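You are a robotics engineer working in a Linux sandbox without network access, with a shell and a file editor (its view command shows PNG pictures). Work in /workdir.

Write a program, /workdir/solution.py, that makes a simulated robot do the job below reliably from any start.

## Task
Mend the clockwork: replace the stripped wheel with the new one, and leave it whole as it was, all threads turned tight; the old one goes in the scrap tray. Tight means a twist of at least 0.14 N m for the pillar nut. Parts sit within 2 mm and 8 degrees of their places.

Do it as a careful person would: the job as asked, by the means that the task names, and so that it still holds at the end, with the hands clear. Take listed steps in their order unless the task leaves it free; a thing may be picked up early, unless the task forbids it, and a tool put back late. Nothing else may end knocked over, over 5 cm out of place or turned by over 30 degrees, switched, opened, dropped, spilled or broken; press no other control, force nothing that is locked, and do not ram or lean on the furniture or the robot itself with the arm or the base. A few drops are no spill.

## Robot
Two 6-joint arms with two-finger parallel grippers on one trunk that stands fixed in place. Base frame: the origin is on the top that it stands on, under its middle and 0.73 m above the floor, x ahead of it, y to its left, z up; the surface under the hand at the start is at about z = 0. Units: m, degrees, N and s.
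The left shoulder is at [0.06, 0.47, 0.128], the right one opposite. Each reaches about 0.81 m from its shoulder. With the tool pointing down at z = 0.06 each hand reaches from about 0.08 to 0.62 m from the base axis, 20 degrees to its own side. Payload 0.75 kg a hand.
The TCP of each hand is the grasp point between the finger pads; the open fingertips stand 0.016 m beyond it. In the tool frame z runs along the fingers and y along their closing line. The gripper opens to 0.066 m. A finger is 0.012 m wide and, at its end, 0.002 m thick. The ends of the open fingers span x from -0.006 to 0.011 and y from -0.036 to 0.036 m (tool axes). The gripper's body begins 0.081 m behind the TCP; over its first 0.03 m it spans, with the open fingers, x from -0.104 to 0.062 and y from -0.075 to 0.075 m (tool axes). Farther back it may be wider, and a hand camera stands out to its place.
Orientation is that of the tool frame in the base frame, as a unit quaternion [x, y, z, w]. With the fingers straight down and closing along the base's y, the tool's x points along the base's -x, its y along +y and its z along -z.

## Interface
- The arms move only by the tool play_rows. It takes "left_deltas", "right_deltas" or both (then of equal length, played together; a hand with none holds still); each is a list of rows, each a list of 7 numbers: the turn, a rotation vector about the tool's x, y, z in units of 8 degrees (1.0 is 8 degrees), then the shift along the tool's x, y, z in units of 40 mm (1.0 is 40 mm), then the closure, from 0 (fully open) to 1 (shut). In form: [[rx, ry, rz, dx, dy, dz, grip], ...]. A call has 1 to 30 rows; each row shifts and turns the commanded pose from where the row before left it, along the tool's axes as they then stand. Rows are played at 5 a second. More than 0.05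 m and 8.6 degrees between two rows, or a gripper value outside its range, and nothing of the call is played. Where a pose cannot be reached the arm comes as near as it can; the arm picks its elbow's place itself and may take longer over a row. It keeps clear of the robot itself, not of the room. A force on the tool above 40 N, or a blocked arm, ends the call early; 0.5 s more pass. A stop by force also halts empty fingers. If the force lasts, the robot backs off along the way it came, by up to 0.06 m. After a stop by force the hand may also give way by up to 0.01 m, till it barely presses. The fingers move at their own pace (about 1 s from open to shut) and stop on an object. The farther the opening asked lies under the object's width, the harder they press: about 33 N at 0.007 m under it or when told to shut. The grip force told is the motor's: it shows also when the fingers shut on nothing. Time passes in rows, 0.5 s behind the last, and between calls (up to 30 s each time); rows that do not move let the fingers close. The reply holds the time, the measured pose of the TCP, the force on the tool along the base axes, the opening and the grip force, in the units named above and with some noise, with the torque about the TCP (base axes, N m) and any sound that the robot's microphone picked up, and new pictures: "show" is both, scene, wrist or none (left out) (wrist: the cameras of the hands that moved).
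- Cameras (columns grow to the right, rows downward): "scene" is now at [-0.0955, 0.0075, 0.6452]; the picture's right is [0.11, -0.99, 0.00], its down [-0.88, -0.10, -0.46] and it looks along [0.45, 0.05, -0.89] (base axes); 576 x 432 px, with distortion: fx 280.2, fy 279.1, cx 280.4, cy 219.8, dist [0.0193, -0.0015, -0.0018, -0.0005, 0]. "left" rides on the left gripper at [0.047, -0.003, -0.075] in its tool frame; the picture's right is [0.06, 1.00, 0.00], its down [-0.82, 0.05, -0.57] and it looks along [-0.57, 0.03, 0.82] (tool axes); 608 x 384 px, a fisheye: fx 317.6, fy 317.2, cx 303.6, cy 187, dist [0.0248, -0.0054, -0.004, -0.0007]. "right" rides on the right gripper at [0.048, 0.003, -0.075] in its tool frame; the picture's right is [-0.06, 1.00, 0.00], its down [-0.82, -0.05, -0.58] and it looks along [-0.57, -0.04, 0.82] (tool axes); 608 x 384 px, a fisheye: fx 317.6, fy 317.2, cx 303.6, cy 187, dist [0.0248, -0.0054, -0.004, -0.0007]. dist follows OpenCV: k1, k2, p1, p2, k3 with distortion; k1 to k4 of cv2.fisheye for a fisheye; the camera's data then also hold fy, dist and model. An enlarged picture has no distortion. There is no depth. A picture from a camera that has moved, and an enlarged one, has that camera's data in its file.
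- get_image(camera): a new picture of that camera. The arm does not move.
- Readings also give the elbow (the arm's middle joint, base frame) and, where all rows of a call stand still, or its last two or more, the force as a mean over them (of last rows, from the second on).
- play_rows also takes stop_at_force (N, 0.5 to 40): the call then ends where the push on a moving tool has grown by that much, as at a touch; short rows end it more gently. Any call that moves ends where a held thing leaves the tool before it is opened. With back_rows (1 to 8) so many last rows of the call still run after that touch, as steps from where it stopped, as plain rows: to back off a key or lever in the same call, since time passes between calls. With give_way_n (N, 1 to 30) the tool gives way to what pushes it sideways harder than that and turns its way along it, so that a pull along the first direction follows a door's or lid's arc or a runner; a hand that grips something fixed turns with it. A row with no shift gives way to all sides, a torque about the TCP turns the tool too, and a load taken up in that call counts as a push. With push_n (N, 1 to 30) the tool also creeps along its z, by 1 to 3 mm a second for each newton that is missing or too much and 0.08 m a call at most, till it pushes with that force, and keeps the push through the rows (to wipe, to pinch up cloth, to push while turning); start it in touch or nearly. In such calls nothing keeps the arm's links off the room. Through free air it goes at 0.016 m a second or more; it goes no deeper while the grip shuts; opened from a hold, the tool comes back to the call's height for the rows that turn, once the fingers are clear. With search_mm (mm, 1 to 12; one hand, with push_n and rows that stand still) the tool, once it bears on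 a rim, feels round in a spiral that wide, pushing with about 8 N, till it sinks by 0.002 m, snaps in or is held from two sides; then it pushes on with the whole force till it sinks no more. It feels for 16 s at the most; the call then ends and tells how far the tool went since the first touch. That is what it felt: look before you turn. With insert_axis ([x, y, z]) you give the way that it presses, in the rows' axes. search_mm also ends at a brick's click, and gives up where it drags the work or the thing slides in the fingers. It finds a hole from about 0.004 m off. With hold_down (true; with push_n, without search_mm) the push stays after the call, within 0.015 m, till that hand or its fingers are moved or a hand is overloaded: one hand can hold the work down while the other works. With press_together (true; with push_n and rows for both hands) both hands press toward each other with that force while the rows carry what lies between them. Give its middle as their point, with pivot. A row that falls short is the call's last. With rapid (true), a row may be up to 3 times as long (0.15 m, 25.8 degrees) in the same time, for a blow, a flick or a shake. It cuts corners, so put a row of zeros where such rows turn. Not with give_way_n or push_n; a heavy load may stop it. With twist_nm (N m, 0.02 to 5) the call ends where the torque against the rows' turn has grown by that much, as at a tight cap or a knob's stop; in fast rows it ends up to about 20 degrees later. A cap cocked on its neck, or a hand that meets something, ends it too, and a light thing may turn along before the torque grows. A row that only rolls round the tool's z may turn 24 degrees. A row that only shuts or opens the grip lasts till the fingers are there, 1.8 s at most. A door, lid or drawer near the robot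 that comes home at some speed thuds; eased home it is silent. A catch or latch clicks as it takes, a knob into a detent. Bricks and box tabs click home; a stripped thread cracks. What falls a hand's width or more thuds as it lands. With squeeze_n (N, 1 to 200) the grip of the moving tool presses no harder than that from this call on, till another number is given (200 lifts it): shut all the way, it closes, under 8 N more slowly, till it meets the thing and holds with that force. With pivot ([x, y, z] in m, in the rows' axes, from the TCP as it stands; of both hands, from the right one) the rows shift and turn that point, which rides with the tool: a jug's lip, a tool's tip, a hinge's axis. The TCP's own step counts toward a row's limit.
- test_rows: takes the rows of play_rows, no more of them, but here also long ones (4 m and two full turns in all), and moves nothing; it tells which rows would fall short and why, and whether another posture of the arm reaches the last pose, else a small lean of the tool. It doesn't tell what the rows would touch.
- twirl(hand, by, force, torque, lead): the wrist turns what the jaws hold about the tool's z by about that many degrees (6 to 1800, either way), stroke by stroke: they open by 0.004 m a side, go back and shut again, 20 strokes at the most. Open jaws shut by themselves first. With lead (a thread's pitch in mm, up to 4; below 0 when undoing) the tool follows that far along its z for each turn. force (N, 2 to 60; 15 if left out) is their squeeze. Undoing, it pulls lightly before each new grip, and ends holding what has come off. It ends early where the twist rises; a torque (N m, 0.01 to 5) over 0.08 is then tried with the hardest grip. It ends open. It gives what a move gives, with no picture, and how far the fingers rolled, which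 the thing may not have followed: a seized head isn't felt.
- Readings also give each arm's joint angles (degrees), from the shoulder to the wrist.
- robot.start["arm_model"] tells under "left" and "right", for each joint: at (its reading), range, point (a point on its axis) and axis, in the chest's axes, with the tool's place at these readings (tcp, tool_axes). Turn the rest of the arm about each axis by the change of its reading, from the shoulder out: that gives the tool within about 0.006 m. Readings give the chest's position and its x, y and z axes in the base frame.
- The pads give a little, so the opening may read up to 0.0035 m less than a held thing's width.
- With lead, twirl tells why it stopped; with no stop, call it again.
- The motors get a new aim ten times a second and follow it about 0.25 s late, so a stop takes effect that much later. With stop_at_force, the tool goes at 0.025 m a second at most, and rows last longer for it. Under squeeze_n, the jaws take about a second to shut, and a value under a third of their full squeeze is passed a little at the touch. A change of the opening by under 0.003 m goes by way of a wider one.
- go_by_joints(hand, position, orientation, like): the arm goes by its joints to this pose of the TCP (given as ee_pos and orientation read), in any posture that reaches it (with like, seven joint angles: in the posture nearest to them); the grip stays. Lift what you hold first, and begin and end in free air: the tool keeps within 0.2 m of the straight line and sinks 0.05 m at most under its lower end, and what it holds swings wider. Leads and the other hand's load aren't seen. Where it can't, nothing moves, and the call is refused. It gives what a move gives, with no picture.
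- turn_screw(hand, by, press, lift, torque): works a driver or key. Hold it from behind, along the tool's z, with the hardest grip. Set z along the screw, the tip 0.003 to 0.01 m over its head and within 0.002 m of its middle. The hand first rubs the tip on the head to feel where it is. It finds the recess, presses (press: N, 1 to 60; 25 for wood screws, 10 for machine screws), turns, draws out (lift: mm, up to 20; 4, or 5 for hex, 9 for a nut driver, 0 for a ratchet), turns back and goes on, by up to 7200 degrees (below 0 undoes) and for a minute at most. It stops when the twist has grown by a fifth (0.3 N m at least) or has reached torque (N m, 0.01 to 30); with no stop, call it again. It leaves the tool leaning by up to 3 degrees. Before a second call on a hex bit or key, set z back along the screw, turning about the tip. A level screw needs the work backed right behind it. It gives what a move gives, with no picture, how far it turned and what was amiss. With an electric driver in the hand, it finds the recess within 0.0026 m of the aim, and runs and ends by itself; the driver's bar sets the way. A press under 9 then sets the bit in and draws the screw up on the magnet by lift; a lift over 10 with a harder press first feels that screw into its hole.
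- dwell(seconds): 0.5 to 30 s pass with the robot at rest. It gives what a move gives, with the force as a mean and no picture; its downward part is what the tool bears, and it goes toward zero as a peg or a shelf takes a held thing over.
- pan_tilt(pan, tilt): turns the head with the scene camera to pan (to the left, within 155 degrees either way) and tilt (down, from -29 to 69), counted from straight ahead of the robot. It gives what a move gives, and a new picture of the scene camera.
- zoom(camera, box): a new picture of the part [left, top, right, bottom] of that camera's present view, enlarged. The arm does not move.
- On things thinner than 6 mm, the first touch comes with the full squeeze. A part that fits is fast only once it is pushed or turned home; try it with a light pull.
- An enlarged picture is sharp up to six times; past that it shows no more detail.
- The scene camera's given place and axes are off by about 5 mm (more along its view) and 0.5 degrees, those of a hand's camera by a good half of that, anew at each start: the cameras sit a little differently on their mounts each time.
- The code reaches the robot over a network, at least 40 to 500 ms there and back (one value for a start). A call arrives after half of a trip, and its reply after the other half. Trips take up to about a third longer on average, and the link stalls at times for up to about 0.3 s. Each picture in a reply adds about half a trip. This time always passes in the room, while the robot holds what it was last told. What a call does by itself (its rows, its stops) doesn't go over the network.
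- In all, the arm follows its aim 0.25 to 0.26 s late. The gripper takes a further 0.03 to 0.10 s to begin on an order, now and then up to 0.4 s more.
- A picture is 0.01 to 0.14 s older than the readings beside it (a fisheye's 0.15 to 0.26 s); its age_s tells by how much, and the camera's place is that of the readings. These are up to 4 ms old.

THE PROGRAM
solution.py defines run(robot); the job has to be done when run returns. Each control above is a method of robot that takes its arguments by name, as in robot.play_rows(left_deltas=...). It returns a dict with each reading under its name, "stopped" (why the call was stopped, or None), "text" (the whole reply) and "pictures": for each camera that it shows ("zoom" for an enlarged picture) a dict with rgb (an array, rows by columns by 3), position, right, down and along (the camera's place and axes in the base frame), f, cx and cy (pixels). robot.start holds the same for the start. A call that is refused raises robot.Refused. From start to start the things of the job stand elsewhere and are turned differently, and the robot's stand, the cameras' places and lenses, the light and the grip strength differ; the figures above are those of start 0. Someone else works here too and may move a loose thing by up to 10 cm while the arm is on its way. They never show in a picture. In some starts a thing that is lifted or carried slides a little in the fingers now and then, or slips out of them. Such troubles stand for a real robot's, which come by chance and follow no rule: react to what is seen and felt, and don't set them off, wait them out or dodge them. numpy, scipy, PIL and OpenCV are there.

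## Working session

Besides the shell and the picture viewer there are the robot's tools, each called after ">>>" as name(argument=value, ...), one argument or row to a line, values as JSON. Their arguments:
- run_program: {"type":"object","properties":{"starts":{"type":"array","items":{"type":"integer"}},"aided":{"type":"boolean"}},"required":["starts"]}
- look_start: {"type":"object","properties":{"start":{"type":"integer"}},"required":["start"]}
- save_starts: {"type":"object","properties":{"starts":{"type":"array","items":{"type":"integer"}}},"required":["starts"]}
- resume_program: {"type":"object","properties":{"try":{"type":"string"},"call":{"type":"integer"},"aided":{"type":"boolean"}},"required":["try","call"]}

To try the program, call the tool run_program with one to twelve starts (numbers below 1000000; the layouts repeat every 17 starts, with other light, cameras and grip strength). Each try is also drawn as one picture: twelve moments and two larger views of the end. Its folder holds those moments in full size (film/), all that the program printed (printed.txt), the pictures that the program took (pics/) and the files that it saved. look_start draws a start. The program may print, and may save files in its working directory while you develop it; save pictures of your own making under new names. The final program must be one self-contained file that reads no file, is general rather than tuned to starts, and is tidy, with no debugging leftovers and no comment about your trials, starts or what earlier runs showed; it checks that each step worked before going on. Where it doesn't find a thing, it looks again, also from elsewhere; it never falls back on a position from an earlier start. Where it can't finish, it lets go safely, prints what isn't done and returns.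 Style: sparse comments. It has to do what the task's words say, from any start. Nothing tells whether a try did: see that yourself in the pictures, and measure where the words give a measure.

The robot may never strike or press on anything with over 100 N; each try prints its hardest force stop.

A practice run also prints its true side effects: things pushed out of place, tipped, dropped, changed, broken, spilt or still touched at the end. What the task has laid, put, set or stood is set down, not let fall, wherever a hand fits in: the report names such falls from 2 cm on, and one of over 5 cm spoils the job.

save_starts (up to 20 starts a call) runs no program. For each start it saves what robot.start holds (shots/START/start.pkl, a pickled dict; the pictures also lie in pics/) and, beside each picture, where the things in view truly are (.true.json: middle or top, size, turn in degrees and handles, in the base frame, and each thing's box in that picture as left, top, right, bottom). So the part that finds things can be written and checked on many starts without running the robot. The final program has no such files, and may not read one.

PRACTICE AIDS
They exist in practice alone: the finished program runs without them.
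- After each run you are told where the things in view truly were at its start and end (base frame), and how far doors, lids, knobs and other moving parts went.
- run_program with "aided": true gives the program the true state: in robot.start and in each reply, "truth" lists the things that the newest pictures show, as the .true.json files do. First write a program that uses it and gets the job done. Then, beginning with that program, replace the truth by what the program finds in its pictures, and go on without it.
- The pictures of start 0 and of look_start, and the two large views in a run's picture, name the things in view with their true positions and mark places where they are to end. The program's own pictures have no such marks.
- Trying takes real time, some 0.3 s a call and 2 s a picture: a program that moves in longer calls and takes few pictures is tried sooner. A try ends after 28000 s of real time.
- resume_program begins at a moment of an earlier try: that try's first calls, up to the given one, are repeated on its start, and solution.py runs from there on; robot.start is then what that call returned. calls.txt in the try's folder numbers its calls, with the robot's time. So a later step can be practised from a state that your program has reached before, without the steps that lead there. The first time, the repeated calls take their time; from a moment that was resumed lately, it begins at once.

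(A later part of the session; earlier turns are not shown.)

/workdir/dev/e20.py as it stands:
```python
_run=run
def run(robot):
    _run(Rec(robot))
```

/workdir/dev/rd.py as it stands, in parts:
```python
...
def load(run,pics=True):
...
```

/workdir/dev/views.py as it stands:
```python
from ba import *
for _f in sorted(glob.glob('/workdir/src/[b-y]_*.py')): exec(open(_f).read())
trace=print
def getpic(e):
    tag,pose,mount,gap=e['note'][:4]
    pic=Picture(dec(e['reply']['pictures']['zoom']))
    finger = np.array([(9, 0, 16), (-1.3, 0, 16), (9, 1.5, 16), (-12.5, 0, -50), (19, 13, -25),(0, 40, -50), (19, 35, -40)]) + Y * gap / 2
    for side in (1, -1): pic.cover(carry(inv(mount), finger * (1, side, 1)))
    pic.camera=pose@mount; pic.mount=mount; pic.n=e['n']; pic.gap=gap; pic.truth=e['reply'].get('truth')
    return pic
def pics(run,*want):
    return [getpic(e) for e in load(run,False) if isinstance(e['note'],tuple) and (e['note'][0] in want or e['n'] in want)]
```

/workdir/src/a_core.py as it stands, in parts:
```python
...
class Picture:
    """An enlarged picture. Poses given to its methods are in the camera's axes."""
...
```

View /workdir/pics/a.png

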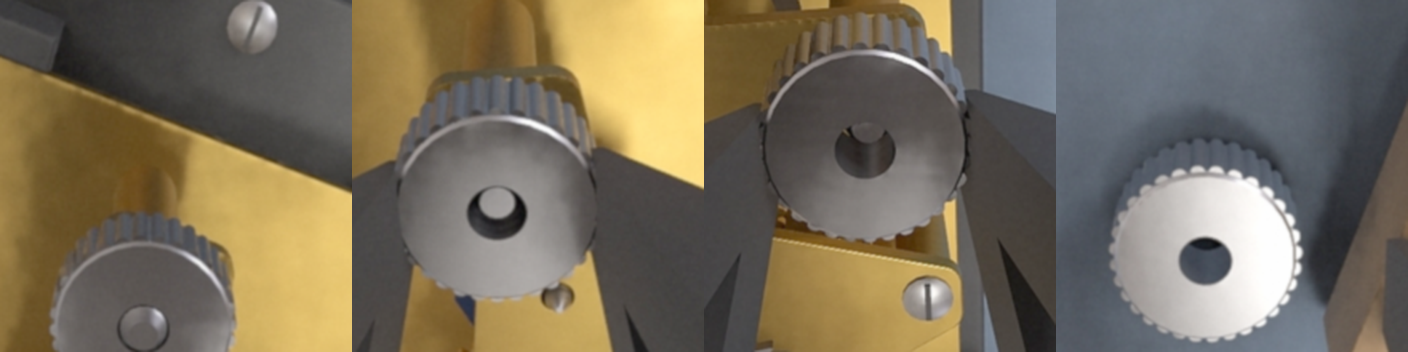

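```bash
cd /workdir/dev && grep -h "free by" ../runs/021*/trace.txt | tr '\n' ' '; grep -h "tightened" ../runs/021*/trace.txt | sed 's/  */ /g'; cat > t22.py <<'EOF'
from views import *
p=pics('21:35',321,322,323,319,320)[0]
print(p.n,p.f,p.size)
L=load('21:28',False)
e=[e for e in L if e['name']=='zoom'][1]; q=Picture(dec(e['reply']['pictures']['zoom'])); print(q.f,q.size,e['args'])
r=pics('21:28',*range(190,200))[0]; print(r.f,r.size)
g=lambda p:cv2.resize((255*(p.rgb/255)**.7).astype('uint8'),None,fx=432/p.size[1],fy=432/p.size[1],interpolation=cv2.INTER_AREA)
cv2.imwrite('../pics/a.png',np.hstack([g(p),g(q),g(r)])[...,::-1])
EOF
python3 t22.py
```

```text
[86] free by 5.91 [79] free by 5.67 [160] free by 5.71 [77] free by 6.90 [156] free by 4.03 [77] free by 5.76 [161] free by 5.40 [885] free by 0.03 [776] tightened 0.11 [0.2 0.23 0.2 0.24 0.25 0.24 0.24 0.28 0.29 0.21 0.24 0.33] 32 0.33
[899] tightened 0.07 [0.13 0.17 0.18 0.25 0.26 0.22 0.28 0.29 0.28 0.28 0.28 0.3 ] 21 0.30
[699] tightened 0.07 [0.2 0.21 0.23 0.28 0.17 0.26 0.29 0.27 0.28 0.27 0.27 0.32] 30 0.32
[829] tightened 0.07 [ 0.03 0. 0.03 -0.05 0.02 0.02 0.14 0.2 0.21 0.27 0.22 0.32] 30 0.32
[687] tightened 0.08 [ 0.01 0.01 -0.01 -0.02 0.09 0.09 0.14 0.14 0.24 0.23 0.28 0.3 ] 28 0.30
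[835] tightened 0.11 [0. 0.18 0.24 0.22 0.27 0.25 0.26 0.28 0.32] 9 0.32
[1023] tightened 0.10 [0.11 0.23 0.2 0.21 0.29 0.26 0.27 0.27 0.28 0.28 0.26 0.41] 30 0.41
319 404.9 [608 608]
404.9 [608 608] {'camera': 'left', 'box': [120, 0, 490, 370]}
648.0 [608 608]
```

```bash
cd /workdir; wc -l src/*.py dev/harness.py dev/e20.py; cat src/a_core.py
```

```text
  385 src/a_core.py
   65 src/b_model.py
  289 src/c_arm.py
  116 src/d_bench.py
   96 src/e_parts.py
  622 src/f_job.py
   10 src/z_run.py
   79 dev/harness.py
    3 dev/e20.py
 1665 total
"""Mend the clockwork: swap the stripped wheel for the new one.

Lengths are in mm and angles in degrees. Poses are 4 x 4 matrices.
"""
import cv2
import numpy as np
from scipy.spatial import ConvexHull
from scipy.spatial.transform import Rotation


# ---------------------------------------------------------------- geometry

X, Y, Z = np.eye(3)


def shift(x=0.0, y=0.0, z=0.0):
    T = np.eye(4)
    T[:3, 3] = x, y, z
    return T


def turn(axis, degrees=1.0):
    T = np.eye(4)
    T[:3, :3] = Rotation.from_rotvec(np.asarray(axis, float) * degrees, degrees=True).as_matrix()
    return T


def inv(T):
    return np.linalg.inv(T)


def carry(T, points):
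    return np.asarray(points, float) @ T[:3, :3].T + T[:3, 3]


def unit(v):
    return v / np.maximum(np.linalg.norm(v, axis=-1, keepdims=True), 1e-9)


def norm(v):
    return float(np.linalg.norm(v))


def wrap(degrees, period=360.0):
    return (degrees + period / 2) % period - period / 2


def heading(v):
    return float(np.degrees(np.arctan2(v[1], v[0])))


def tilt_of(T):
    return float(np.degrees(np.arccos(np.clip(T[2, 2], -1, 1))))


def swing(a, b):
    """The shortest turn that takes direction a to direction b."""
    axis = np.cross(a, b)
    return turn(unit(axis), np.degrees(np.arctan2(norm(axis), np.dot(a, b))))


def moved(T, step):
    """T shifted by step[:3] and turned by step[3:] about its own origin, in outer axes."""
    out = turn(step[3:]) @ T
    out[:3, 3] = T[:3, 3] + step[:3]
    return out


def step_between(A, B):
    spin = Rotation.from_matrix(B[:3, :3] @ A[:3, :3].T).as_rotvec(degrees=True)
    return np.r_[B[:3, 3] - A[:3, 3], spin]


def upright(T, z=0.0):
    return shift(*T[:2, 3], z) @ turn(Z, heading(T[:3, 0]))


def spun(T, angles):
    return [T @ turn(Z, angle) for angle in angles]


def ring(radius, count, at=(0, 0)):
    a = np.arange(count) * 2 * np.pi / count
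    return np.c_[np.cos(a), np.sin(a)] * radius + at


def box(half_x, half_y, at=(0, 0)):
    return np.array([(-1, -1), (1, -1), (1, 1), (-1, 1)]) * (half_x, half_y) + at


def inside(outline, points):
    a, b = outline, np.roll(outline, -1, 0)
    x, y = points[:, :1], points[:, 1:2]
    cut = a[:, 0] + (y - a[:, 1]) * (b[:, 0] - a[:, 0]) / (b[:, 1] - a[:, 1] + 1e-12)
    return (((a[:, 1] > y) != (b[:, 1] > y)) & (x < cut)).sum(1) % 2 == 1


def lifted(points, z):
    return np.c_[points, np.full(len(points), z)]


# ---------------------------------------------------------------- shapes and their edges

# How a shape differs from what lies beside it in a picture.
ANY, WARM, COOL, DARK, LIGHT = range(5)


def edge_rows(points, along, outward, look):
    n = len(points)
    return np.c_[points, np.broadcast_to(along, (n, 3)), np.broadcast_to(outward, (n, 3)),
                 np.broadcast_to(look, (n,))]


class Slab:
    """An outline between two heights. Counter-clockwise is a solid, clockwise a hole in one."""

    def __init__(self, outline, low, high, look=ANY, pace=1.0, hides=True, foot=True):
        self.outline = np.asarray(outline, float)
        self.low, self.high, self.look = low, high, look
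        self.solid, self.foot = hides and high > low, foot and high > low
        side = np.roll(self.outline, -1, 0) - self.outline
        length = np.linalg.norm(side, axis=1)
        end = np.cumsum(length)
        way = np.arange(pace / 2, end[-1], pace) if pace else np.zeros(0)
        k = np.searchsorted(end, way)
        self.along = unit(side)[k]
        self.points = self.outline[k] + self.along * (way - end[k] + length[k])[:, None]
        self.outward = self.along[:, ::-1] * (1, -1)

    def edges(self, eye):
        wall = ((eye[:2] - self.points) * self.outward).sum(1) > 0
        wall &= self.high > self.low
        near, far = (self.high, self.low) if eye[2] > self.low else (self.low, self.high)
        along, outward = lifted(self.along, 0), lifted(self.outward, 0)
        rim = edge_rows(lifted(self.points, near), along, outward, np.where(wall, ANY, self.look))
        foot = edge_rows(lifted(self.points, far), along, outward, self.look)
        return np.r_[rim, foot[wall & self.foot]]

    def crossing(self, points, eye):
        """Where the sight lines from the points enter and leave this shape's heights."""
        rise = eye[2] - points[:, 2] + 1e-9
        t = np.sort(np.c_[self.low - points[:, 2], self.high - points[:, 2]] / rise[:, None])
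        start = 0.3 / np.linalg.norm(eye - points, axis=1)
        t0, t1 = np.maximum(t[:, 0], start), np.minimum(t[:, 1], 1)
        ray = eye[:2] - points[:, :2]
        return t1 > t0, points[:, :2] + ray * t0[:, None], points[:, :2] + ray * t1[:, None]

    def hides(self, points, eye):
        hit, a, b = self.crossing(points, eye)
        a, b = a[hit], b[hit]
        hit[hit] = inside(self.outline, (a + b) / 2) | inside(self.outline, b)
        return hit

    def corners(self):
        return lifted(self.outline, self.low), lifted(self.outline, self.high)


class Rod(Slab):
    """An upright cylinder, or a cone if the top has another radius."""

    def __init__(self, radius, low, high, look=ANY, pace=1.0, at=(0, 0), top=None, rim=True, foot=False):
        self.at, self.radius = np.asarray(at, float), radius
        self.top = radius if top is None else top
        super().__init__(ring(self.top, 48, at), low, high, look, pace if rim else 0, foot=foot)
        self.share = np.arange(pace / 2, high - low, pace) / (high - low) if pace else np.zeros(0)

    def edges(self, eye):
        rows = [super().edges(eye)]
        to_eye = eye[:2] - self.at
        slope = (self.top - self.radius) / (self.high - self.low)
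        cos = (self.radius + slope * (eye[2] - self.low)) / max(norm(to_eye), 1e-6)
        if abs(cos) < 0.9:
            for sign in (1, -1):
                a = np.radians(heading(to_eye)) + sign * np.arccos(cos)
                out = np.array([np.cos(a), np.sin(a), 0])
                low = np.r_[self.at, self.low] + out * self.radius
                span = np.r_[self.at, self.high] + out * self.top - low
                rows.append(edge_rows(low + self.share[:, None] * span, unit(span), out, self.look))
        return np.concatenate(rows)

    def hides(self, points, eye):
        hit, a, b = self.crossing(points, eye)
        t = np.clip(((self.at - a) * (b - a)).sum(1) / (((b - a) ** 2).sum(1) + 1e-9), 0, 1)
        miss = np.linalg.norm(a + (b - a) * t[:, None] - self.at, axis=1)
        return hit & (miss < min(self.radius, self.top) - 0.02)

    def corners(self):
        return (lifted(ring(self.radius, 30, self.at), self.low),
                lifted(ring(self.top, 30, self.at), self.high))


class Placed:
    """A shape at a pose of its own among other shapes."""

    def __init__(self, shape, T):
        self.shape, self.pose, self.back, self.solid = shape, T, inv(T), shape.solid

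    def edges(self, eye):
        rows, R = self.shape.edges(carry(self.back, eye)), self.pose[:3, :3]
        return np.c_[carry(self.pose, rows[:, :3]), rows[:, 3:6] @ R.T, rows[:, 6:9] @ R.T, rows[:, 9]]

    def hides(self, points, eye):
        return self.shape.hides(carry(self.back, points), carry(self.back, eye))


def placed(shapes, T):
    return [Placed(shape, T) for shape in shapes]


def circle(radius, z, at=(0, 0), look=DARK, pace=0.7):
    return Slab(ring(radius, 32, at), z, z, look, pace)


def visible_edges(shapes, eye):
    """Rows of point, direction, outward side and look, for the edges that the eye can see."""
    rows = np.concatenate([shape.edges(eye) for shape in shapes])
    for shape in shapes:
        if shape.solid:
            rows = rows[~shape.hides(rows[:, :3] + 0.02 * rows[:, 6:9], eye)]
    return rows


# ---------------------------------------------------------------- fitting shapes to pictures

def tones(rgb):
    """Lightness and warmth (yellow against blue) on a log scale."""
    log = np.log(rgb + 14.0)
    return log.mean(-1), (log[..., 0] + log[..., 1]) / 2 - log[..., 2]


def edge_strength(look, light, warm):
    """0 to 1 for steps in lightness and warmth, from inside a shape to outside."""
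    either = np.sqrt(light ** 2 + warm ** 2)
    step = np.select([look == WARM, look == COOL, look == DARK, look == LIGHT],
                     [-warm, warm, light, -light], either * 0.8)
    step = np.maximum(step, 0.3 * either) ** 2
    return step / (step + 0.16 ** 2)


class Fit:
    def __init__(self, pose, score=0.0):
        self.pose, self.score = pose, float(score)


class Picture:
    """An enlarged picture. Poses given to its methods are in the camera's axes."""

    def __init__(self, shot):
        self.rgb = cv2.GaussianBlur(shot["rgb"].astype(np.float32), (0, 0), 0.7)
        self.f, self.centre = shot["f"], np.array([shot["cx"], shot["cy"]])
        self.size = np.array(self.rgb.shape[1::-1])
        self.read = shift(*np.array(shot["position"]) * 1000)
        self.read[:3, :3] = Rotation.from_matrix(np.c_[shot["right"], shot["down"], shot["along"]]).as_matrix()
        self.camera = self.read
        self.covered = np.zeros(self.rgb.shape[:2], np.uint8)

    def project(self, points):
        return points[..., :2] / np.maximum(points[..., 2:], 5.0) * self.f + self.centre

    def rays(self, pixels):
        return lifted((np.reshape(pixels, (-1, 2)) - self.centre) / self.f, 1.0)

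    def colours(self, pixels):
        pixels = pixels.astype(np.float32)
        return cv2.remap(self.rgb, pixels[..., 0], pixels[..., 1], cv2.INTER_LINEAR,
                         borderMode=cv2.BORDER_REPLICATE)

    def cover(self, points, margin=4):
        hull = cv2.convexHull(np.clip(self.project(points), -5000, 5000).round().astype(np.int32))
        cv2.fillConvexPoly(self.covered, hull, 1)
        cv2.polylines(self.covered, [hull], True, 1, 2 * margin)

    def cover_shapes(self, shapes, T):
        for shape in shapes:
            if isinstance(shape, Rod):
                self.cover(carry(T, np.concatenate(shape.corners())))
            elif shape.solid:
                for face in shape.corners():
                    face = [self.project(carry(T, face)).round().astype(np.int32)]
                    cv2.fillPoly(self.covered, face, 1)
                    cv2.polylines(self.covered, face, True, 1, 8)

    def shows(self, points):
        pixels = self.project(points)
        ok = (points[:, 2] > 20) & (pixels > 2).all(1) & (pixels < self.size - 3).all(1)
        u, v = pixels[ok].round().astype(int).T
        ok[ok] = self.covered[v, u] == 0
        return ok

    def outline(self, shapes, T):
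        """The visible edge rows, their pixels and their outward normals in the picture."""
        rows = visible_edges(shapes, inv(T)[:3, 3])
        rows = rows[self.shows(carry(T, rows[:, :3]))]
        pixels = self.project(carry(T, rows[:, :3]))
        along = self.project(carry(T, rows[:, :3] + 0.05 * rows[:, 3:6])) - pixels
        out = self.project(carry(T, rows[:, :3] + 0.05 * rows[:, 6:9])) - pixels
        normal = unit(along)[:, ::-1] * (1, -1)
        return rows, pixels, normal * np.where((normal * out).sum(1) < 0, -1, 1)[:, None]

    def steps_near(self, pixels, normal, look, reach):
        """Offsets along the normals of the colour steps within reach, and their strengths."""
        way = np.arange(-reach - 3, reach + 4.0)
        line = pixels[:, None] + way[None, :, None] * normal[:, None]
        side = (normal[:, ::-1] * (1, -1))[:, None]
        rgb = sum(self.colours(line + k * side) for k in (-1.3, 0, 1.3)) / 3
        slope = np.linalg.norm(rgb[:, 3:-1] - rgb[:, 1:-3], axis=2)
        a, b, c = slope[:, :-2], slope[:, 1:-1], slope[:, 2:]
        offset = way[3:-3] + np.clip((c - a) / (2 * (2 * b - a - c) + 1e-6), -0.5, 0.5)
        light, warm = (t[:, 5:-1] - t[:, 1:-5] for t in tones(rgb))
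        strength = edge_strength(look[:, None], light, warm) * ((b >= a) & (b > c) & (b > 3.0))
        best = np.argsort(-strength, axis=1)[:, :5]
        return np.take_along_axis(offset, best, 1), np.take_along_axis(strength, best, 1)

    def search(self, shapes, poses, reach, keep, blur, up):
        """The best few of the poses, each slid square to up by at most reach pixels."""
        light, warm = (cv2.GaussianBlur(t, (0, 0), blur) for t in tones(self.rgb))
        slopes = np.dstack([*np.gradient(light)[::-1], *np.gradient(warm)[::-1]]) * 2 * blur
        slopes[self.covered > 0] = 0
        pad = int(reach) + 2
        slopes = np.pad(slopes, ((pad, pad), (pad, pad), (0, 0)))
        pace = max(2, int(1.5 * blur))
        way = np.arange(-(int(reach) // pace), int(reach) // pace + 1) * pace
        du, dv = (g.ravel() for g in np.meshgrid(way, way))
        found = []
        for T in poses:
            rows, pixels, normal = self.outline(shapes, T)
            if len(rows) < 10:
                continue
            pick = np.linspace(0, len(rows) - 1, min(len(rows), 220)).astype(int)
            u, v = (pixels[pick].round().astype(int) + pad).T
            g = slopes[v[:, None] + dv, u[:, None] + du]
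            nx, ny = normal[pick, :1].astype(np.float32), normal[pick, 1:].astype(np.float32)
            light, warm = g[..., 0] * nx + g[..., 1] * ny, g[..., 2] * nx + g[..., 3] * ny
            square_on = (light ** 2 + warm ** 2) / ((g ** 2).sum(2) + 1e-6)
            score = (edge_strength(rows[pick, 9:10], light, warm) * square_on ** 3).mean(0)
            for _ in range(keep):
                k = int(score.argmax())
                middle = carry(T, rows[:, :3]).mean(0)
                ray = self.rays(self.project(middle) + (du[k], dv[k]))[0]
                found.append((score[k], shift(*ray * (middle @ up) / (ray @ up) - middle) @ T))
                score[np.hypot(du - du[k], dv - dv[k]) < 3 * pace] = 0
        return [T for _, T in sorted(found, key=lambda f: -f[0])[:keep]]

    def fit(self, shapes, T, spread, reach=8, expected=None, axes=None):
        """Refine pose T. spread is how far it may lie from the expected pose, along and about axes."""
        expected = T if expected is None else expected
        axes = expected[:3, :3] if axes is None else axes
        spread = np.repeat(spread, 6 // len(spread))
        belief = np.kron(np.eye(2), axes.T) / spread[:, None]
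        belief = belief.T @ belief
        fit = Fit(T)
        while True:
            rows, pixels, normal = self.outline(shapes, T)
            if len(rows) < 10:
                return fit
            offset, strength = self.steps_near(pixels, normal, rows[:, 9], int(np.ceil(reach)) + 1)
            width = max(reach / 2, 0.8)
            for _ in range(5):
                points = carry(T, rows[:, :3])
                miss = offset - ((self.project(points) - pixels) * normal).sum(1)[:, None]
                match = strength * np.exp(-0.5 * (miss / width) ** 2)
                share = match ** 2 / ((match ** 2).sum(1, keepdims=True) + 0.03)
                pull = np.c_[normal, -(normal * points[:, :2]).sum(1) / points[:, 2]] * self.f / points[:, 2:]
                J = np.c_[pull, np.radians(np.cross(points - T[:3, 3], pull))] / (2 * width)
                H = J.T @ (J * share.sum(1)[:, None]) + belief
                push = J.T @ (share * miss).sum(1) / (2 * width) + belief @ step_between(T, expected)
                T = moved(T, np.linalg.solve(H, push))
            if width <= 0.8:
                match = (strength * np.exp(-0.5 * (miss / 1.2) ** 2)).max(1)
                return Fit(T, match.sum() / (len(match) + 15))
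            reach /= 2

    def find(self, shapes, poses, spread, reach, keep=3, blur=2.0, axes=None):
        starts = self.search(shapes, poses, reach, keep, blur, Z if axes is None else axes[:, 2])
        fits = [self.fit(shapes, T, spread, 4 * blur, axes=axes) for T in starts]
        return max(fits, key=lambda f: f.score, default=Fit(poses[0]))

    def locate(self, shapes, poses, spread, reach, keep=3, blur=2.0, camera=None):
        """Like find, but in the axes that the camera's pose is given in, with reach in mm."""
        camera = self.camera if camera is None else camera
        back = inv(camera)
        reach = reach * self.f / norm((back @ poses[0])[:3, 3])
        fit = self.find(shapes, [back @ T for T in poses], spread, reach, keep, blur, back[:3, :3])
        fit.pose = camera @ fit.pose
        return fit
```

```bash
cd /workdir; cat src/b_model.py src/c_arm.py
```

```text
# ---------------------------------------------------------------- what the things look like

# The frame's origin is on the table under the middle of its plate, with y toward the barrel.
PLATE_TOP, BUSH_TOP, BRIDGE_LOW, BRIDGE_TOP, THREAD_TOP, STUD_TOP = 19.2, 29.1, 55.4, 58.4, 63.3, 69.2
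PITCH = 0.8
PILLARS = [(-26.15, -1.8), (8.0, -76.15)]
BUSHES = [(0.0, 0.2), (9.4, -20.9), (0.7, -39.0), (2.95, -58.05)]
BARREL_BRIDGE = [(-37.3, 42.1), (-36.8, 33.3), (10.0, 19.9), (14.7, 24.5), (7.9, 46.4), (32.6, 73.1),
                 (24.3, 82.2), (-13.8, 56.2)]
FRAME = [Slab(box(38, 87), 16, 19, WARM, 2.0),
         Slab(box(43.9, 108.8), 0, 5.2, DARK, 4.0),
         Slab(BARREL_BRIDGE, 37.7, 40.7, ANY, 2.5),
         Rod(9.95, 40.7, 43.1, COOL, 2.0, (-3.1, 52.3)),
         *[circle(3.55, 41.75, at, COOL, 1.2) for at in [(-32.15, 37.35), (27.15, 76.3)]],
         *[circle(3.5, 5.8, (0, y), LIGHT, 1.2) for y in (-101.2, 101.2)],
         *[Slab(box(9, 10, (x, y)), 5, 18.9, pace=0) for x in (-35, 35) for y in (-83, 83)],
         *[shape for at in BUSHES for shape in (Rod(4, 19, BUSH_TOP, ANY, 1.2, at),
                                                circle(2.55, BUSH_TOP, at, ANY))],
         *[shape for at in PILLARS for shape in (Rod(4.5, 19, BRIDGE_LOW, ANY, 1.5, at, foot=True),
                                                 Rod(2.5, BRIDGE_LOW, 67, ANY, 1.0, at, rim=False),
                                                 Rod(2.5, 67, STUD_TOP, ANY, 0.6, at, top=1.6))]]

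NUT = [Rod(9.3, 0, 8.8, pace=0), circle(9.35, 8.8, look=ANY, pace=1.0), circle(2.9, 8.8, pace=0.4)]

BRIDGE_OUTLINE = [(7.0, 6.25), (-33.0, 6.4), (-33.0, -9.6), (-8.2, -9.8), (-8.0, -42.1), (-0.8, -83.7),
                  (15.3, -83.8), (12.1, -59.9), (17.05, -20.7)]
BRIDGE = [Slab(BRIDGE_OUTLINE, 0, 3, ANY, 1.5), *[circle(1.97, 3, at, ANY) for at in BUSHES],
          *[circle(2.9, 3, at, ANY) for at in PILLARS]]


def arbor(low):
    """The shaft above a wheel, and both pivots. The origin is at the tip of the lower pivot."""
    return [Rod(0.35, 0, 1.9, ANY, 0.5, top=1.5, rim=False), Rod(1.5, 1.9, 10, ANY, 1.5, rim=False),
            Rod(2.5, low, 35.8, ANY, 1.2, rim=False), circle(2.5, 35.8, look=ANY, pace=0.4),
            Rod(1.5, 35.8, 39.4, ANY, 0.7, rim=False), Rod(1.5, 39.4, 41.3, ANY, 0.5, top=0.35)]


def wheel(top, inner, outer, spokes):
    windows = []
    for spoke in np.radians(np.arange(spokes) * 360 / spokes - 90):
        arcs = []
        for radius, way in ((inner, -1), (5.0, 1)):
            half = np.arcsin(1.2 / radius)
            angles = spoke + np.linspace(half, 2 * np.pi / spokes - half, 12)[::way]
            arcs.append(np.c_[np.cos(angles), np.sin(angles)] * radius)
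        windows.append(Slab(np.concatenate(arcs), top - 2, top, ANY, 1.0, hides=False, foot=False))
    return [*windows, Rod(outer, top - 2, top, pace=0), Rod(4, top, top + 2, ANY, 1.2), *arbor(top + 2)]


THIRD_WHEEL = wheel(15.3, 15.4, 18.5, 4)
FOURTH_WHEEL = wheel(18.3, 12.4, 15.5, 3)
ESCAPE_WHEEL = wheel(21.3, 9.2, 12.5, 5)
ANCHOR = [Slab([(11.75, 12.55), (-14.0, 10.2), (-15.0, 5.65), (-3.0, -4.1), (2.9, -4.1), (13.7, 7.95)],
               22.4, 24.4, COOL, 1.0),
          Rod(2.5, 10, 22.4, ANY, 1.5, rim=False, foot=True), *arbor(24.4)]

BLOCK_TOP, HOLE_DEPTH = 18.0, 10.0
BLOCK_HOLES = [(x, y) for x in (-24, 24) for y in (-48, 0, 48)]
BLOCK = [Slab(box(46, 72), 0, BLOCK_TOP, WARM, 2.0, foot=False),
         *[circle(2, BLOCK_TOP, at, pace=0.5) for at in BLOCK_HOLES]]

TRAY_FLOOR = 4.0
TRAY = [Slab(box(39.7, 49.7), 1, 21, WARM, 2.0)]


# ---------------------------------------------------------------- arms

class Trouble(Exception):
    """A step did not work out."""


class OutOfReach(Trouble):
    pass


class Missing(Trouble):
    def __init__(self, thing):
        super().__init__(f"the {thing.name} is not in sight")
        self.thing = thing


FULL_GAP = 66.0
PINCH = np.array([3.6, 0.0, 16.0])  # midway between the ends of the fingers, in the tool's axes
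FRICTION = np.array([0.25, 0.55, 0.3, 0.1, 0.1, 0.3])  # how far each joint trails its aim
HAND_VIEW = [180, 0, 430, 250]
WIDE_VIEW = [120, 0, 490, 370]


def hand_down(x, y, z, yaw=90.0, lean=0.0):
    """Fingers down, the camera looking toward yaw; lean tips the wrist back toward the camera."""
    return shift(x, y, z) @ turn(Z, yaw) @ turn(Y, 180 - lean)


def pinch_at(point, yaw=90.0, lean=0.0):
    return hand_down(*point, yaw, lean) @ shift(*-PINCH)


class FingerOutline:
    solid = False

    def __init__(self, gap):
        rows = []
        for side in (1, -1):
            for a, b, outward, count in [((9.0, 0, 15.85), (-1.3, 0, 16), Z, 20),
                                         ((-1.3, 0, 16), (-12.5, 0, -50), -X, 45),
                                         ((9.0, 0.3, 16), (17.4, 10.2, -19), X + Y, 20)]:
                a, b = ((np.array(p) + Y * gap / 2) * (1, side, 1) for p in (a, b))
                points = a + np.linspace(0.1, 0.9, count)[:, None] * (b - a)
                rows.append(edge_rows(points, unit(b - a), outward * (1, side, 1), DARK))
        self.rows = np.concatenate(rows)

    def edges(self, eye):
        return self.rows


class Arm:
    """One arm. Its read pose is corrected from pictures, and its aim allows for joint friction."""

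    JOINTS = (0, 1, 3, 4, 5, 6)

    def __init__(self, robot, side):
        self.robot, self.side = robot, side
        self.links = robot.start["arm_model"][side]
        self.chest = np.array(robot.start["chest position"]) * 1000
        self.shoulder = self.chest + np.array(self.links["point"][1]) * 1000
        self.note(robot.start)
        self.aim = self.read
        self.grip = 0.0
        self.mount = np.eye(4)
        self.sag = np.zeros(6)
        # Offsets of the six joints, then x, y and yaw of the table as the scene camera sees it.
        self.errors = np.zeros(9)
        self.doubt = np.diag([1.5, 0.7, 0.7, 2.5, 2.5, 2.5, 6, 6, 0.6]) ** 2
        self.rest_error = np.zeros(6)
        self.fixed = False
        self.part = None

    def note(self, reply):
        self.reply = reply
        self.read = shift(*np.array(reply[self.side + "_ee_pos"]) * 1000)
        self.read[:3, :3] = Rotation.from_quat(reply[self.side + "_orientation"]).as_matrix()
        self.gap = reply[self.side + "_finger_gap"] * 1000
        self.angles = np.array(reply[self.side + "_joint angles"])[list(self.JOINTS)]
        self.jacobian = self.jacobian_at(self.angles)
        return reply

    def jacobian_at(self, angles):
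        T, axes, points = np.eye(4), [], []
        for joint, angle in zip(self.JOINTS, angles):
            axis, point = unit(np.array(self.links["axis"][joint])), np.array(self.links["point"][joint]) * 1000
            axes.append(T[:3, :3] @ axis)
            points.append(carry(T, point))
            T = T @ shift(*point) @ turn(axis, angle - self.links["at"][joint]) @ shift(*-point)
        tcp = carry(T, np.array(self.links["tcp"]) * 1000)
        return np.c_[np.radians(np.cross(axes, tcp - points)), axes].T

    # Where the hand truly is

    def error_effects(self):
        yaw = np.r_[np.radians(np.cross(Z, self.read[:3, 3])), Z]
        return np.c_[self.jacobian, np.eye(6)[:, :2], yaw]

    @property
    def pose(self):
        return moved(self.read, self.error_effects() @ self.errors + self.rest_error)

    def correct(self, pose):
        """Take in a hand pose that was measured from a picture."""
        A, seen = self.error_effects(), step_between(self.read, pose)
        doubt = self.doubt + np.diag([0.03] * 6 + [0] * 3) ** 2
        gain = doubt @ A.T @ inv(A @ doubt @ A.T + np.diag(np.repeat([1.0, 0.3], 3)) ** 2)
        self.errors = self.errors + gain @ (seen - A @ self.errors)
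        self.doubt = doubt - gain @ A @ doubt
        self.rest_error = seen - A @ self.errors
        self.fixed = True

    def look(self, view=HAND_VIEW):
        trace_note(self)
        picture = Picture(self.robot.zoom(camera=self.side, box=view)["pictures"]["zoom"])
        finger = np.array([(9, 0, 16), (-1.3, 0, 16), (9, 1.5, 16), (-12.5, 0, -50), (19, 13, -25),
                           (0, 40, -50), (19, 35, -40)]) + Y * self.gap / 2
        for side in (1, -1):
            picture.cover(carry(inv(self.mount), finger * (1, side, 1)))
        picture.camera = self.pose @ self.mount
        return picture

    def find_mount(self):
        """Find where the camera sits on the hand from the outline of the open fingers."""
        picture = Picture(self.robot.zoom(camera=self.side, box=WIDE_VIEW)["pictures"]["zoom"])
        given = inv(picture.read) @ self.read
        fingers = [FingerOutline(self.gap)]
        fit = picture.find(fingers, [shift(z=z) @ given for z in range(-9, 10, 3)], (5, 0.4), 36, keep=5)
        fit = picture.fit(fingers, fit.pose, (5, 0.4), 4, expected=given)
        self.mount = inv(fit.pose)
        return fit.score > 0.55

    # Moving

    def rows_to(self, aims, far, wide):
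        rows, last = [], self.aim
        for aim in aims:
            step = step_between(last, aim)
            count = max(1, int(np.ceil(max(norm(step[:3]) / far, norm(step[3:]) / wide))))
            for _ in range(count):
                R = last[:3, :3]
                row = np.r_[R.T @ step[3:] / count / 8, R.T @ step[:3] / count / 40, self.grip]
                rows.append(row.round(7).tolist())
                last = moved(last, step / count)
        return rows

    def play(self, aims, **options):
        rows = self.rows_to(aims, *((100, 25.5) if options.get("rapid") else (38, 7.8)))
        for first in range(0, len(rows), 30):
            reply = self.note(self.robot.play_rows(**{self.side + "_deltas": rows[first:first + 30]}, **options))
            if reply["stopped"] or "out of reach" in reply["text"]:
                self.aim = self.read
                raise Trouble(f"the {self.side} arm was stopped: {reply['stopped'] or 'out of reach'}")
        self.aim = aims[-1]

    def open_to(self, gap, squeeze=200):
        self.grip = float(np.clip(1 - gap / FULL_GAP, 0, 1))
        self.play([self.aim], squeeze_n=squeeze)

    @property
    def is_empty(self):
        return self.gap < 1.2

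    @property
    def behind(self):
        """How far each joint is behind its aim, apart from its sag."""
        return np.linalg.solve(self.jacobian, step_between(self.read, self.aim)) - self.sag

    def learn_sag(self, way, rate):
        expected = np.where(way != 0, way * FRICTION, np.clip(self.behind, -FRICTION, FRICTION))
        self.sag = self.sag + rate * np.clip(self.behind - expected, -0.8, 0.8)

    def nudge(self, turns, pace=4.0, free=True):
        """A short move. Each joint's aim first takes up its friction, so that all start together."""
        way = np.sign(turns) * (np.abs(turns) > 0.02)
        start, step = moved(self.read, self.jacobian @ (self.sag + way * FRICTION)), self.jacobian @ turns
        count = int(np.ceil(max(norm(step[:3]), 3 * norm(step[3:]), 0.1) / pace))
        self.play([moved(start, step * min(k / count, 1)) for k in range(1, count + 2)])
        if free:
            self.learn_sag(way, 0.3)
        return way

    def relax(self):
        self.nudge(np.zeros(6), free=False)

    def plan(self, goal, point, height, tilt):
        """Joint turns toward a goal, exact sideways at a point of the tool. The big joints move
        in jerks, so they are left alone while height and tilt are within their allowances."""
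        lever = np.eye(6)
        lever[:3, 3:] = np.radians(np.cross(np.eye(3), self.pose[:3, :3] @ point)).T
        weigh = lever / np.array([0.1, 0.1, height, tilt, tilt, 0.3])[:, None]
        J, error = weigh @ self.jacobian, weigh @ step_between(self.pose, goal)
        plans = []
        for big in ([], [0], [1], [2], [0, 1], [0, 2], [1, 2], [0, 1, 2]):
            turns = np.zeros(6)
            turns[big + [3, 4, 5]] = np.linalg.lstsq(J[:, big + [3, 4, 5]], error, rcond=None)[0]
            plans.append((norm(J @ turns - error) ** 2 + len(big), turns))
        return min(plans, key=lambda p: p[0])[1]

    def miss(self, goal, point=PINCH):
        return np.r_[carry(goal, point) - carry(self.pose, point), step_between(self.pose, goal)[3:]]

    def settle(self, goal, points=(PINCH,), side=0.8, height=0.8, tilt=0.8, tries=10):
        """Nudge until the given points of the tool are on their marks, coming down in stages."""
        middle = np.mean(points, 0)
        for attempt in range(tries + 1):
            miss = self.miss(goal, middle)
            aside = max(norm(self.miss(goal, point)[:2]) for point in points)
            trace("   settle", miss, aside, self.sag)
            if (np.abs([aside, miss[2], norm(miss[3:5]), miss[5]]) < (side, 1.3 * height, 1.7 * tilt, 1.2)).all():
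                return True
            drop = -miss[2]
            spare = drop if aside > 3.5 and drop > 0 else max(0, 0.3 * (drop - 4), drop - 16)
            if attempt < tries:
                self.nudge(self.plan(shift(z=spare) @ goal, middle, height, tilt))
        return False

    def aim_for(self, goal):
        return moved(goal, step_between(self.pose, self.read) + self.jacobian @ self.sag)

    def bearing(self, T):
        return heading(T[:3, 3] - self.shoulder)

    def stretch(self, T):
        return norm(T[:2, 3] - self.shoulder[:2])

    def yaw_of(self, T):
        """A hand pose's yaw, counted the way round that the wrist can go."""
        return self.bearing(T) + wrap(heading(T[:3, 1]) - 90 - self.bearing(T))

    def path(self, start, goals, pace=30.0):
        """Poses along straight lines through the goals, easing in and out of each."""
        poses = []
        for last, goal in zip([start, *goals], goals):
            spin = np.r_[0, 0, 0, Z * (self.yaw_of(goal) - self.yaw_of(last))]
            step = step_between(moved(last, spin), goal)
            count = int(np.ceil(1.57 * max(norm(step[:3]) / pace, norm(step[3:] + spin[3:]) * 2 / pace))) + 1
            shares = (1 - np.cos(np.linspace(0, np.pi, count + 1)[1:])) / 2
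            poses += [moved(moved(last, spin * s), step * s) for s in shares]
        return poses

    def can_reach(self, *goals):
        aims = self.path(self.aim, [self.aim_for(goal) for goal in goals], 150)
        reply = self.robot.test_rows(**{self.side + "_deltas": self.rows_to(aims, 1000, 180)[:30]})
        return "fall short" not in reply["text"]

    def glide(self, *goals):
        """A long move through free air."""
        aims = [self.aim, *map(self.aim_for, goals)]
        self.play(self.path(aims[0], aims[1:]) + aims[-1:], rapid=True)
        last = [step for step in map(step_between, aims, aims[1:]) if norm(step) > 5][-1:]
        turns = np.linalg.solve(self.jacobian, sum(last, np.zeros(6)))
        trace("   glide", self.pose[:3, 3], self.yaw_of(self.pose), self.behind + self.sag, np.sign(turns))
        self.learn_sag(np.sign(turns) * (np.abs(turns) > 1.5), 0.6)

    def go_by_joints(self, goal):
        try:
            reply = self.note(self.robot.go_by_joints(
                hand=self.side, position=(goal[:3, 3] / 1000).tolist(),
                orientation=Rotation.from_matrix(goal[:3, :3]).as_quat().tolist()))
        except self.robot.Refused:
            return
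        self.aim = self.read if reply["stopped"] else goal

    def turns_for(self, shift_by):
        return np.linalg.solve(self.jacobian, np.r_[shift_by, 0, 0, 0])

    def rise(self, height):
        self.nudge(self.turns_for(height * Z), pace=3.0, free=False)

    def lower(self, goal, point=PINCH, beyond=3.0):
        """Step down toward the goal until something bears the hand. Tells the height left over."""
        step, drag = 2.5, None
        for _ in range(24):
            before = self.miss(goal, point)
            if before[2] > beyond:
                break
            way = self.nudge(self.turns_for(np.r_[0.6 * before[:2], -step]), pace=1.3, free=False)
            gained = self.miss(goal, point)[2] - before[2]
            force = self.reply[self.side + "_ft_force"][2]
            drag = min(force, 6.0) if drag is None else drag
            trace("   lower", self.miss(goal, point), step, gained, self.reply[self.side + "_ft_force"])
            if gained < 0.6 and (force > drag + 4 or step > 5):
                break
            if gained > 0.6 and force < drag + 1.5:
                self.learn_sag(way, 0.2)
            step = step + 1 if gained < 0.6 else 2.5
        return -self.miss(goal, point)[2]
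```

```bash
cd /workdir; cat src/d_bench.py src/e_parts.py
```

```text
# ---------------------------------------------------------------- the bench

CELL = 2.0
GRID = np.dstack(np.meshgrid(np.arange(-130, 500, CELL), np.arange(-480, 480, CELL), indexing="ij"))
POLE, POLE_RADIUS = np.array([-22.0, 0.0]), 20.0  # carries the robot's head
POLE_FOOT = np.hypot(np.maximum(GRID[..., 0], 0), GRID[..., 1]) < 54
LEAFLET_SLOPE, LEAFLET_TOP = 0.33, 265.0
HAND_OUTLINE = np.array([(x, y * side, z) for side in (1, -1) for z in (-81, -130) for x, y in
                         [(-104, 0), (-104, 22), (-80, 22), (-55, 22), (-20, 50), (-20, 75), (0, 75),
                          (20, 75), (20, 50), (62, 14)]] + [(62, 0, -66), (0, 36, 16), (0, -36, 16)])


def disc(radius):
    return cv2.getStructuringElement(cv2.MORPH_ELLIPSE, (2 * round(radius / CELL) + 1,) * 2)


def opened(mask, radius):
    return cv2.morphologyEx(mask.astype(np.uint8), cv2.MORPH_OPEN, disc(radius)) > 0


def patches(mask):
    count, labels = cv2.connectedComponents(mask.astype(np.uint8))
    return [labels == k for k in range(1, count)]


def distance_from(mask):
    return cv2.distanceTransform((~mask).astype(np.uint8), cv2.DIST_L2, 5) * CELL


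def cell_of(points):
    index = np.round((np.asarray(points)[..., :2] - GRID[0, 0]) / CELL).astype(int)
    return tuple(np.clip(index, 0, np.array(GRID.shape[:2]) - 1).T)


class Bench:
    """The table as the head camera sees it, charted on a grid."""

    pose = np.eye(4)

    def __init__(self, robot):
        self.robot = robot
        self.trim = np.eye(4)
        self.whole = self.bare = self.warm = self.red = self.top = self.wall = None
        self.room = self.to_leaflet = None

    def turn_head(self, pan, tilt):
        self.whole = Picture(self.robot.pan_tilt(pan=pan, tilt=tilt)["pictures"]["scene"])

    def view(self, at, half_x, half_y):
        corners = carry(inv(self.whole.read), lifted(box(half_x, half_y, at), 20))
        pixels = np.clip(self.whole.project(corners), 0, self.whole.size).round().astype(int)
        reply = self.robot.zoom(camera="scene", box=[*pixels.min(0).tolist(), *pixels.max(0).tolist()])
        picture = Picture(reply["pictures"]["zoom"])
        picture.camera = picture.read @ self.trim
        return picture

    def chart(self):
        picture = self.view((160, -20), 290, 470)
        rgb = picture.colours(picture.project(carry(inv(picture.camera), np.dstack([GRID, 0 * GRID[..., 0]]))))
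        warm = tones(rgb)[1]
        self.warm = warm - np.percentile(warm[50:-70, 90:-90], 20)
        self.red = np.log((rgb[..., 0] + 14) * (rgb[..., 2] + 14) / (rgb[..., 1] + 14) ** 2) > 0.2
        self.bare = (self.warm < 0.11) & ~POLE_FOOT
        table = max(patches(opened(self.bare, 4)), key=np.sum)
        near, self.wall = np.percentile(GRID[table][:, 0], (0.3, 99.7))
        self.top = (GRID[..., 0] > near + 2) & (GRID[..., 0] < self.wall - 6)
        self.room = distance_from(~(self.bare & self.top))
        behind = GRID[..., 0] > self.wall - 12
        large = cv2.morphologyEx((~self.bare & self.top).astype(np.uint8), cv2.MORPH_OPEN, np.ones((61, 61)))
        tall = [patch for patch in patches(large) if (patch & behind).any()]
        self.to_leaflet = distance_from(np.any(tall + [np.zeros_like(behind)], 0))

    def oblongs(self, size, red=False):
        """Poses of the warm or red patches, those nearest to this size first."""
        found = []
        for patch in patches(opened((self.warm > 0.33) & (self.red == red) & self.top & (self.to_leaflet > 0), 3)):
            middle, sides, angle = cv2.minAreaRect(GRID[patch].astype(np.float32))
            pose = shift(*middle) @ turn(Z, wrap(angle + 90 * (sides[0] > sides[1]), 180))
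            found.append((norm(np.sort(sides) - size), pose))
        return [pose for misfit, pose in sorted(found, key=lambda f: f[0]) if misfit < 70]

    def small_things(self):
        """Where something smaller than a hand lies, the larger first."""
        covered = cv2.morphologyEx((~self.bare).astype(np.uint8), cv2.MORPH_CLOSE, disc(4)) > 0
        small = opened(covered & ~opened(covered, 26) & self.top & (self.to_leaflet > 10), 4)
        return [GRID[patch].mean(0) for patch in sorted(patches(small), key=np.sum, reverse=True)]

    def free_spots(self, radius, taken):
        room = self.room
        for at, size in taken:
            room = np.minimum(room, np.linalg.norm(GRID - at[:2], axis=2) - size)
        return GRID[::5, ::5][room[::5, ::5] > radius]

    def is_bare(self, picture, at, radius):
        """Whether a hand camera shows nothing but table round this spot."""
        points = carry(inv(picture.camera), lifted(GRID[np.linalg.norm(GRID - at, axis=2) < radius], 0))
        warm = tones(picture.colours(picture.project(points[picture.shows(points)])[None]))[1]
        trace("bare", np.percentile(warm, (5, 30, 50, 80, 90, 95, 99)), warm.size)
        return np.mean(warm > np.percentile(warm, 30) + 0.5) < 0.05

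    def is_filled(self, tray):
        """Whether something lies on the red floor of the tray."""
        floor = inside(carry(tray, lifted(box(26, 36), 0))[:, :2], GRID.reshape(-1, 2))
        trace("filled", np.mean(~self.red.ravel()[floor]))
        return np.mean(~self.red.ravel()[floor]) > 0.012

    def clearance(self, hand):
        """How far a hand in this pose stays from the wall, the leaflet, the pole and what lies low."""
        points = carry(hand, HAND_OUTLINE)
        leaflet = self.to_leaflet[cell_of(points - np.outer(points[:, 2], X * LEAFLET_SLOPE))]
        leaflet = np.maximum(leaflet, points[:, 2] - LEAFLET_TOP)
        pole = np.linalg.norm(points[:, :2] - POLE, axis=1) - POLE_RADIUS
        low = np.clip(self.room[cell_of(points)], points[:, 2] - STUD_TOP, points[:, 2] - 10)[:-2]
        return float(min(self.wall - points[:, 0].max(), leaflet.min(), pole.min(), low.min()))


# ---------------------------------------------------------------- things and parts

class Thing:
    """Something that lies on the bench, on another thing, or in a hand. Its place may be unknown."""

    def __init__(self, name, shapes, on, local=None):
        self.name, self.shapes, self.on, self.local = name, shapes, on, local
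        self.lost = local is None

    @property
    def pose(self):
        return self.on.pose @ self.local

    def put(self, on, pose):
        self.on, self.local, self.lost = on, inv(on.pose) @ pose, False


class Part(Thing):
    """A part of the clockwork. It is pinched at hold, and its guides enter its seat from entry above."""

    facing, grip_yaws, leans, twists, guides = 90, [0], [0], [0], [(0, 0, 0)]

    def __init__(self, name, shapes, frame, home):
        super().__init__(name, shapes, frame, home)
        self.home, self.seated = home, True
        self.corners = np.concatenate([points for shape in shapes for points in shape.corners()])

    @property
    def lean(self):
        """The lean of the hand that holds the part upright."""
        return float(np.degrees(np.arctan2(-self.local[0, 2], -self.local[2, 2])))

    def grounded(self, T):
        return shift(z=-carry(T, self.corners)[:, 2].min()) @ T

    def tumbled(self):
        """The ways in which the part can rest on a table other than upright."""
        faces = ConvexHull(self.corners).equations
        downs, depths = faces[:, :3], faces[:, :3] @ self.balance + faces[:, 3]
        feet = self.balance - downs * depths[:, None]
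        stable = downs[((feet @ downs.T + faces[:, 3]).max(1) < 0.01) & (np.abs(downs[:, 2]) < 0.99)]
        return [self.grounded(turn(Z, yaw) @ swing(down, -Z)) for down in np.unique(stable.round(2) + 0, axis=0)
                if heading(down) % 360 < self.period for yaw in range(0, 360, 15)]

    def grips(self):
        """Hand poses for taking the part, each with a measure of how awkward the hold is."""
        pose, tilt = self.pose, tilt_of(self.pose)
        if tilt < 20:
            return [(abs(lean - 1) / 6 + min(abs(wrap(yaw, self.period)), self.period / 8) / 6,
                     pose @ pinch_at(self.hold, self.facing + yaw, lean))
                    for yaw in self.grip_yaws for lean in self.leans]
        options = []
        for side in (1, -1):
            for lean in range(-30, 43, 6):
                hand = hand_down(0, 0, 0, heading(side * pose[:3, 2]), lean)
                point = self.fallen_hold(tilt + side * lean, hand[:3, 2])
                if point is not None:
                    options.append((abs(tilt + side * lean) / 6, shift(*point) @ hand @ shift(*-PINCH)))
        return options

    def fallen_hold(self, slant, along):
        """Where fingers that point along this way, at this slant to the part's axis, can end."""
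        return carry(self.pose, self.balance) + 3 * along


class Nut(Part):
    hold, balance, width, opening = 2.5 * Z, 4.4 * Z, 18.5, 36.0
    period, entry, grip_yaws = 12, STUD_TOP - THREAD_TOP, range(0, 360, 12)

    def __init__(self, name, frame, at):
        super().__init__(name, NUT, frame, shift(*at, BRIDGE_TOP))


class Bridge(Part):
    hold, balance, width, opening = np.array([4.5, -21, -1.0]), np.array([0, -28, 1.5]), 24.0, 40.0
    period, entry, guides = 360, STUD_TOP - BRIDGE_LOW, lifted(PILLARS, 0)

    def __init__(self, frame):
        super().__init__("bridge", BRIDGE, frame, shift(z=BRIDGE_LOW))


class Arbor(Part):
    width, opening, entry = 3.4, 20.0, BUSH_TOP - PLATE_TOP
    grip_yaws, leans, twists = range(0, 360, 6), [0, 12, -12, 25, -25], [0, -8, 8, -16, 16]

    def __init__(self, name, shapes, frame, bush, hold, balance, period):
        super().__init__(name, shapes, frame, shift(*BUSHES[bush], PLATE_TOP))
        self.hold, self.balance, self.period = hold * Z, np.array(balance), period
        self.facing = 132 if period == 360 else 90

    def fallen_hold(self, slant, along):
        if abs(slant) < 44:
            return carry(self.pose, self.hold + (1 + abs(slant) / 12) * Z)
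        return carry(self.pose, 4 * Z) + 3 * along if slant > 99 and tilt_of(self.pose) > 100 else None
```

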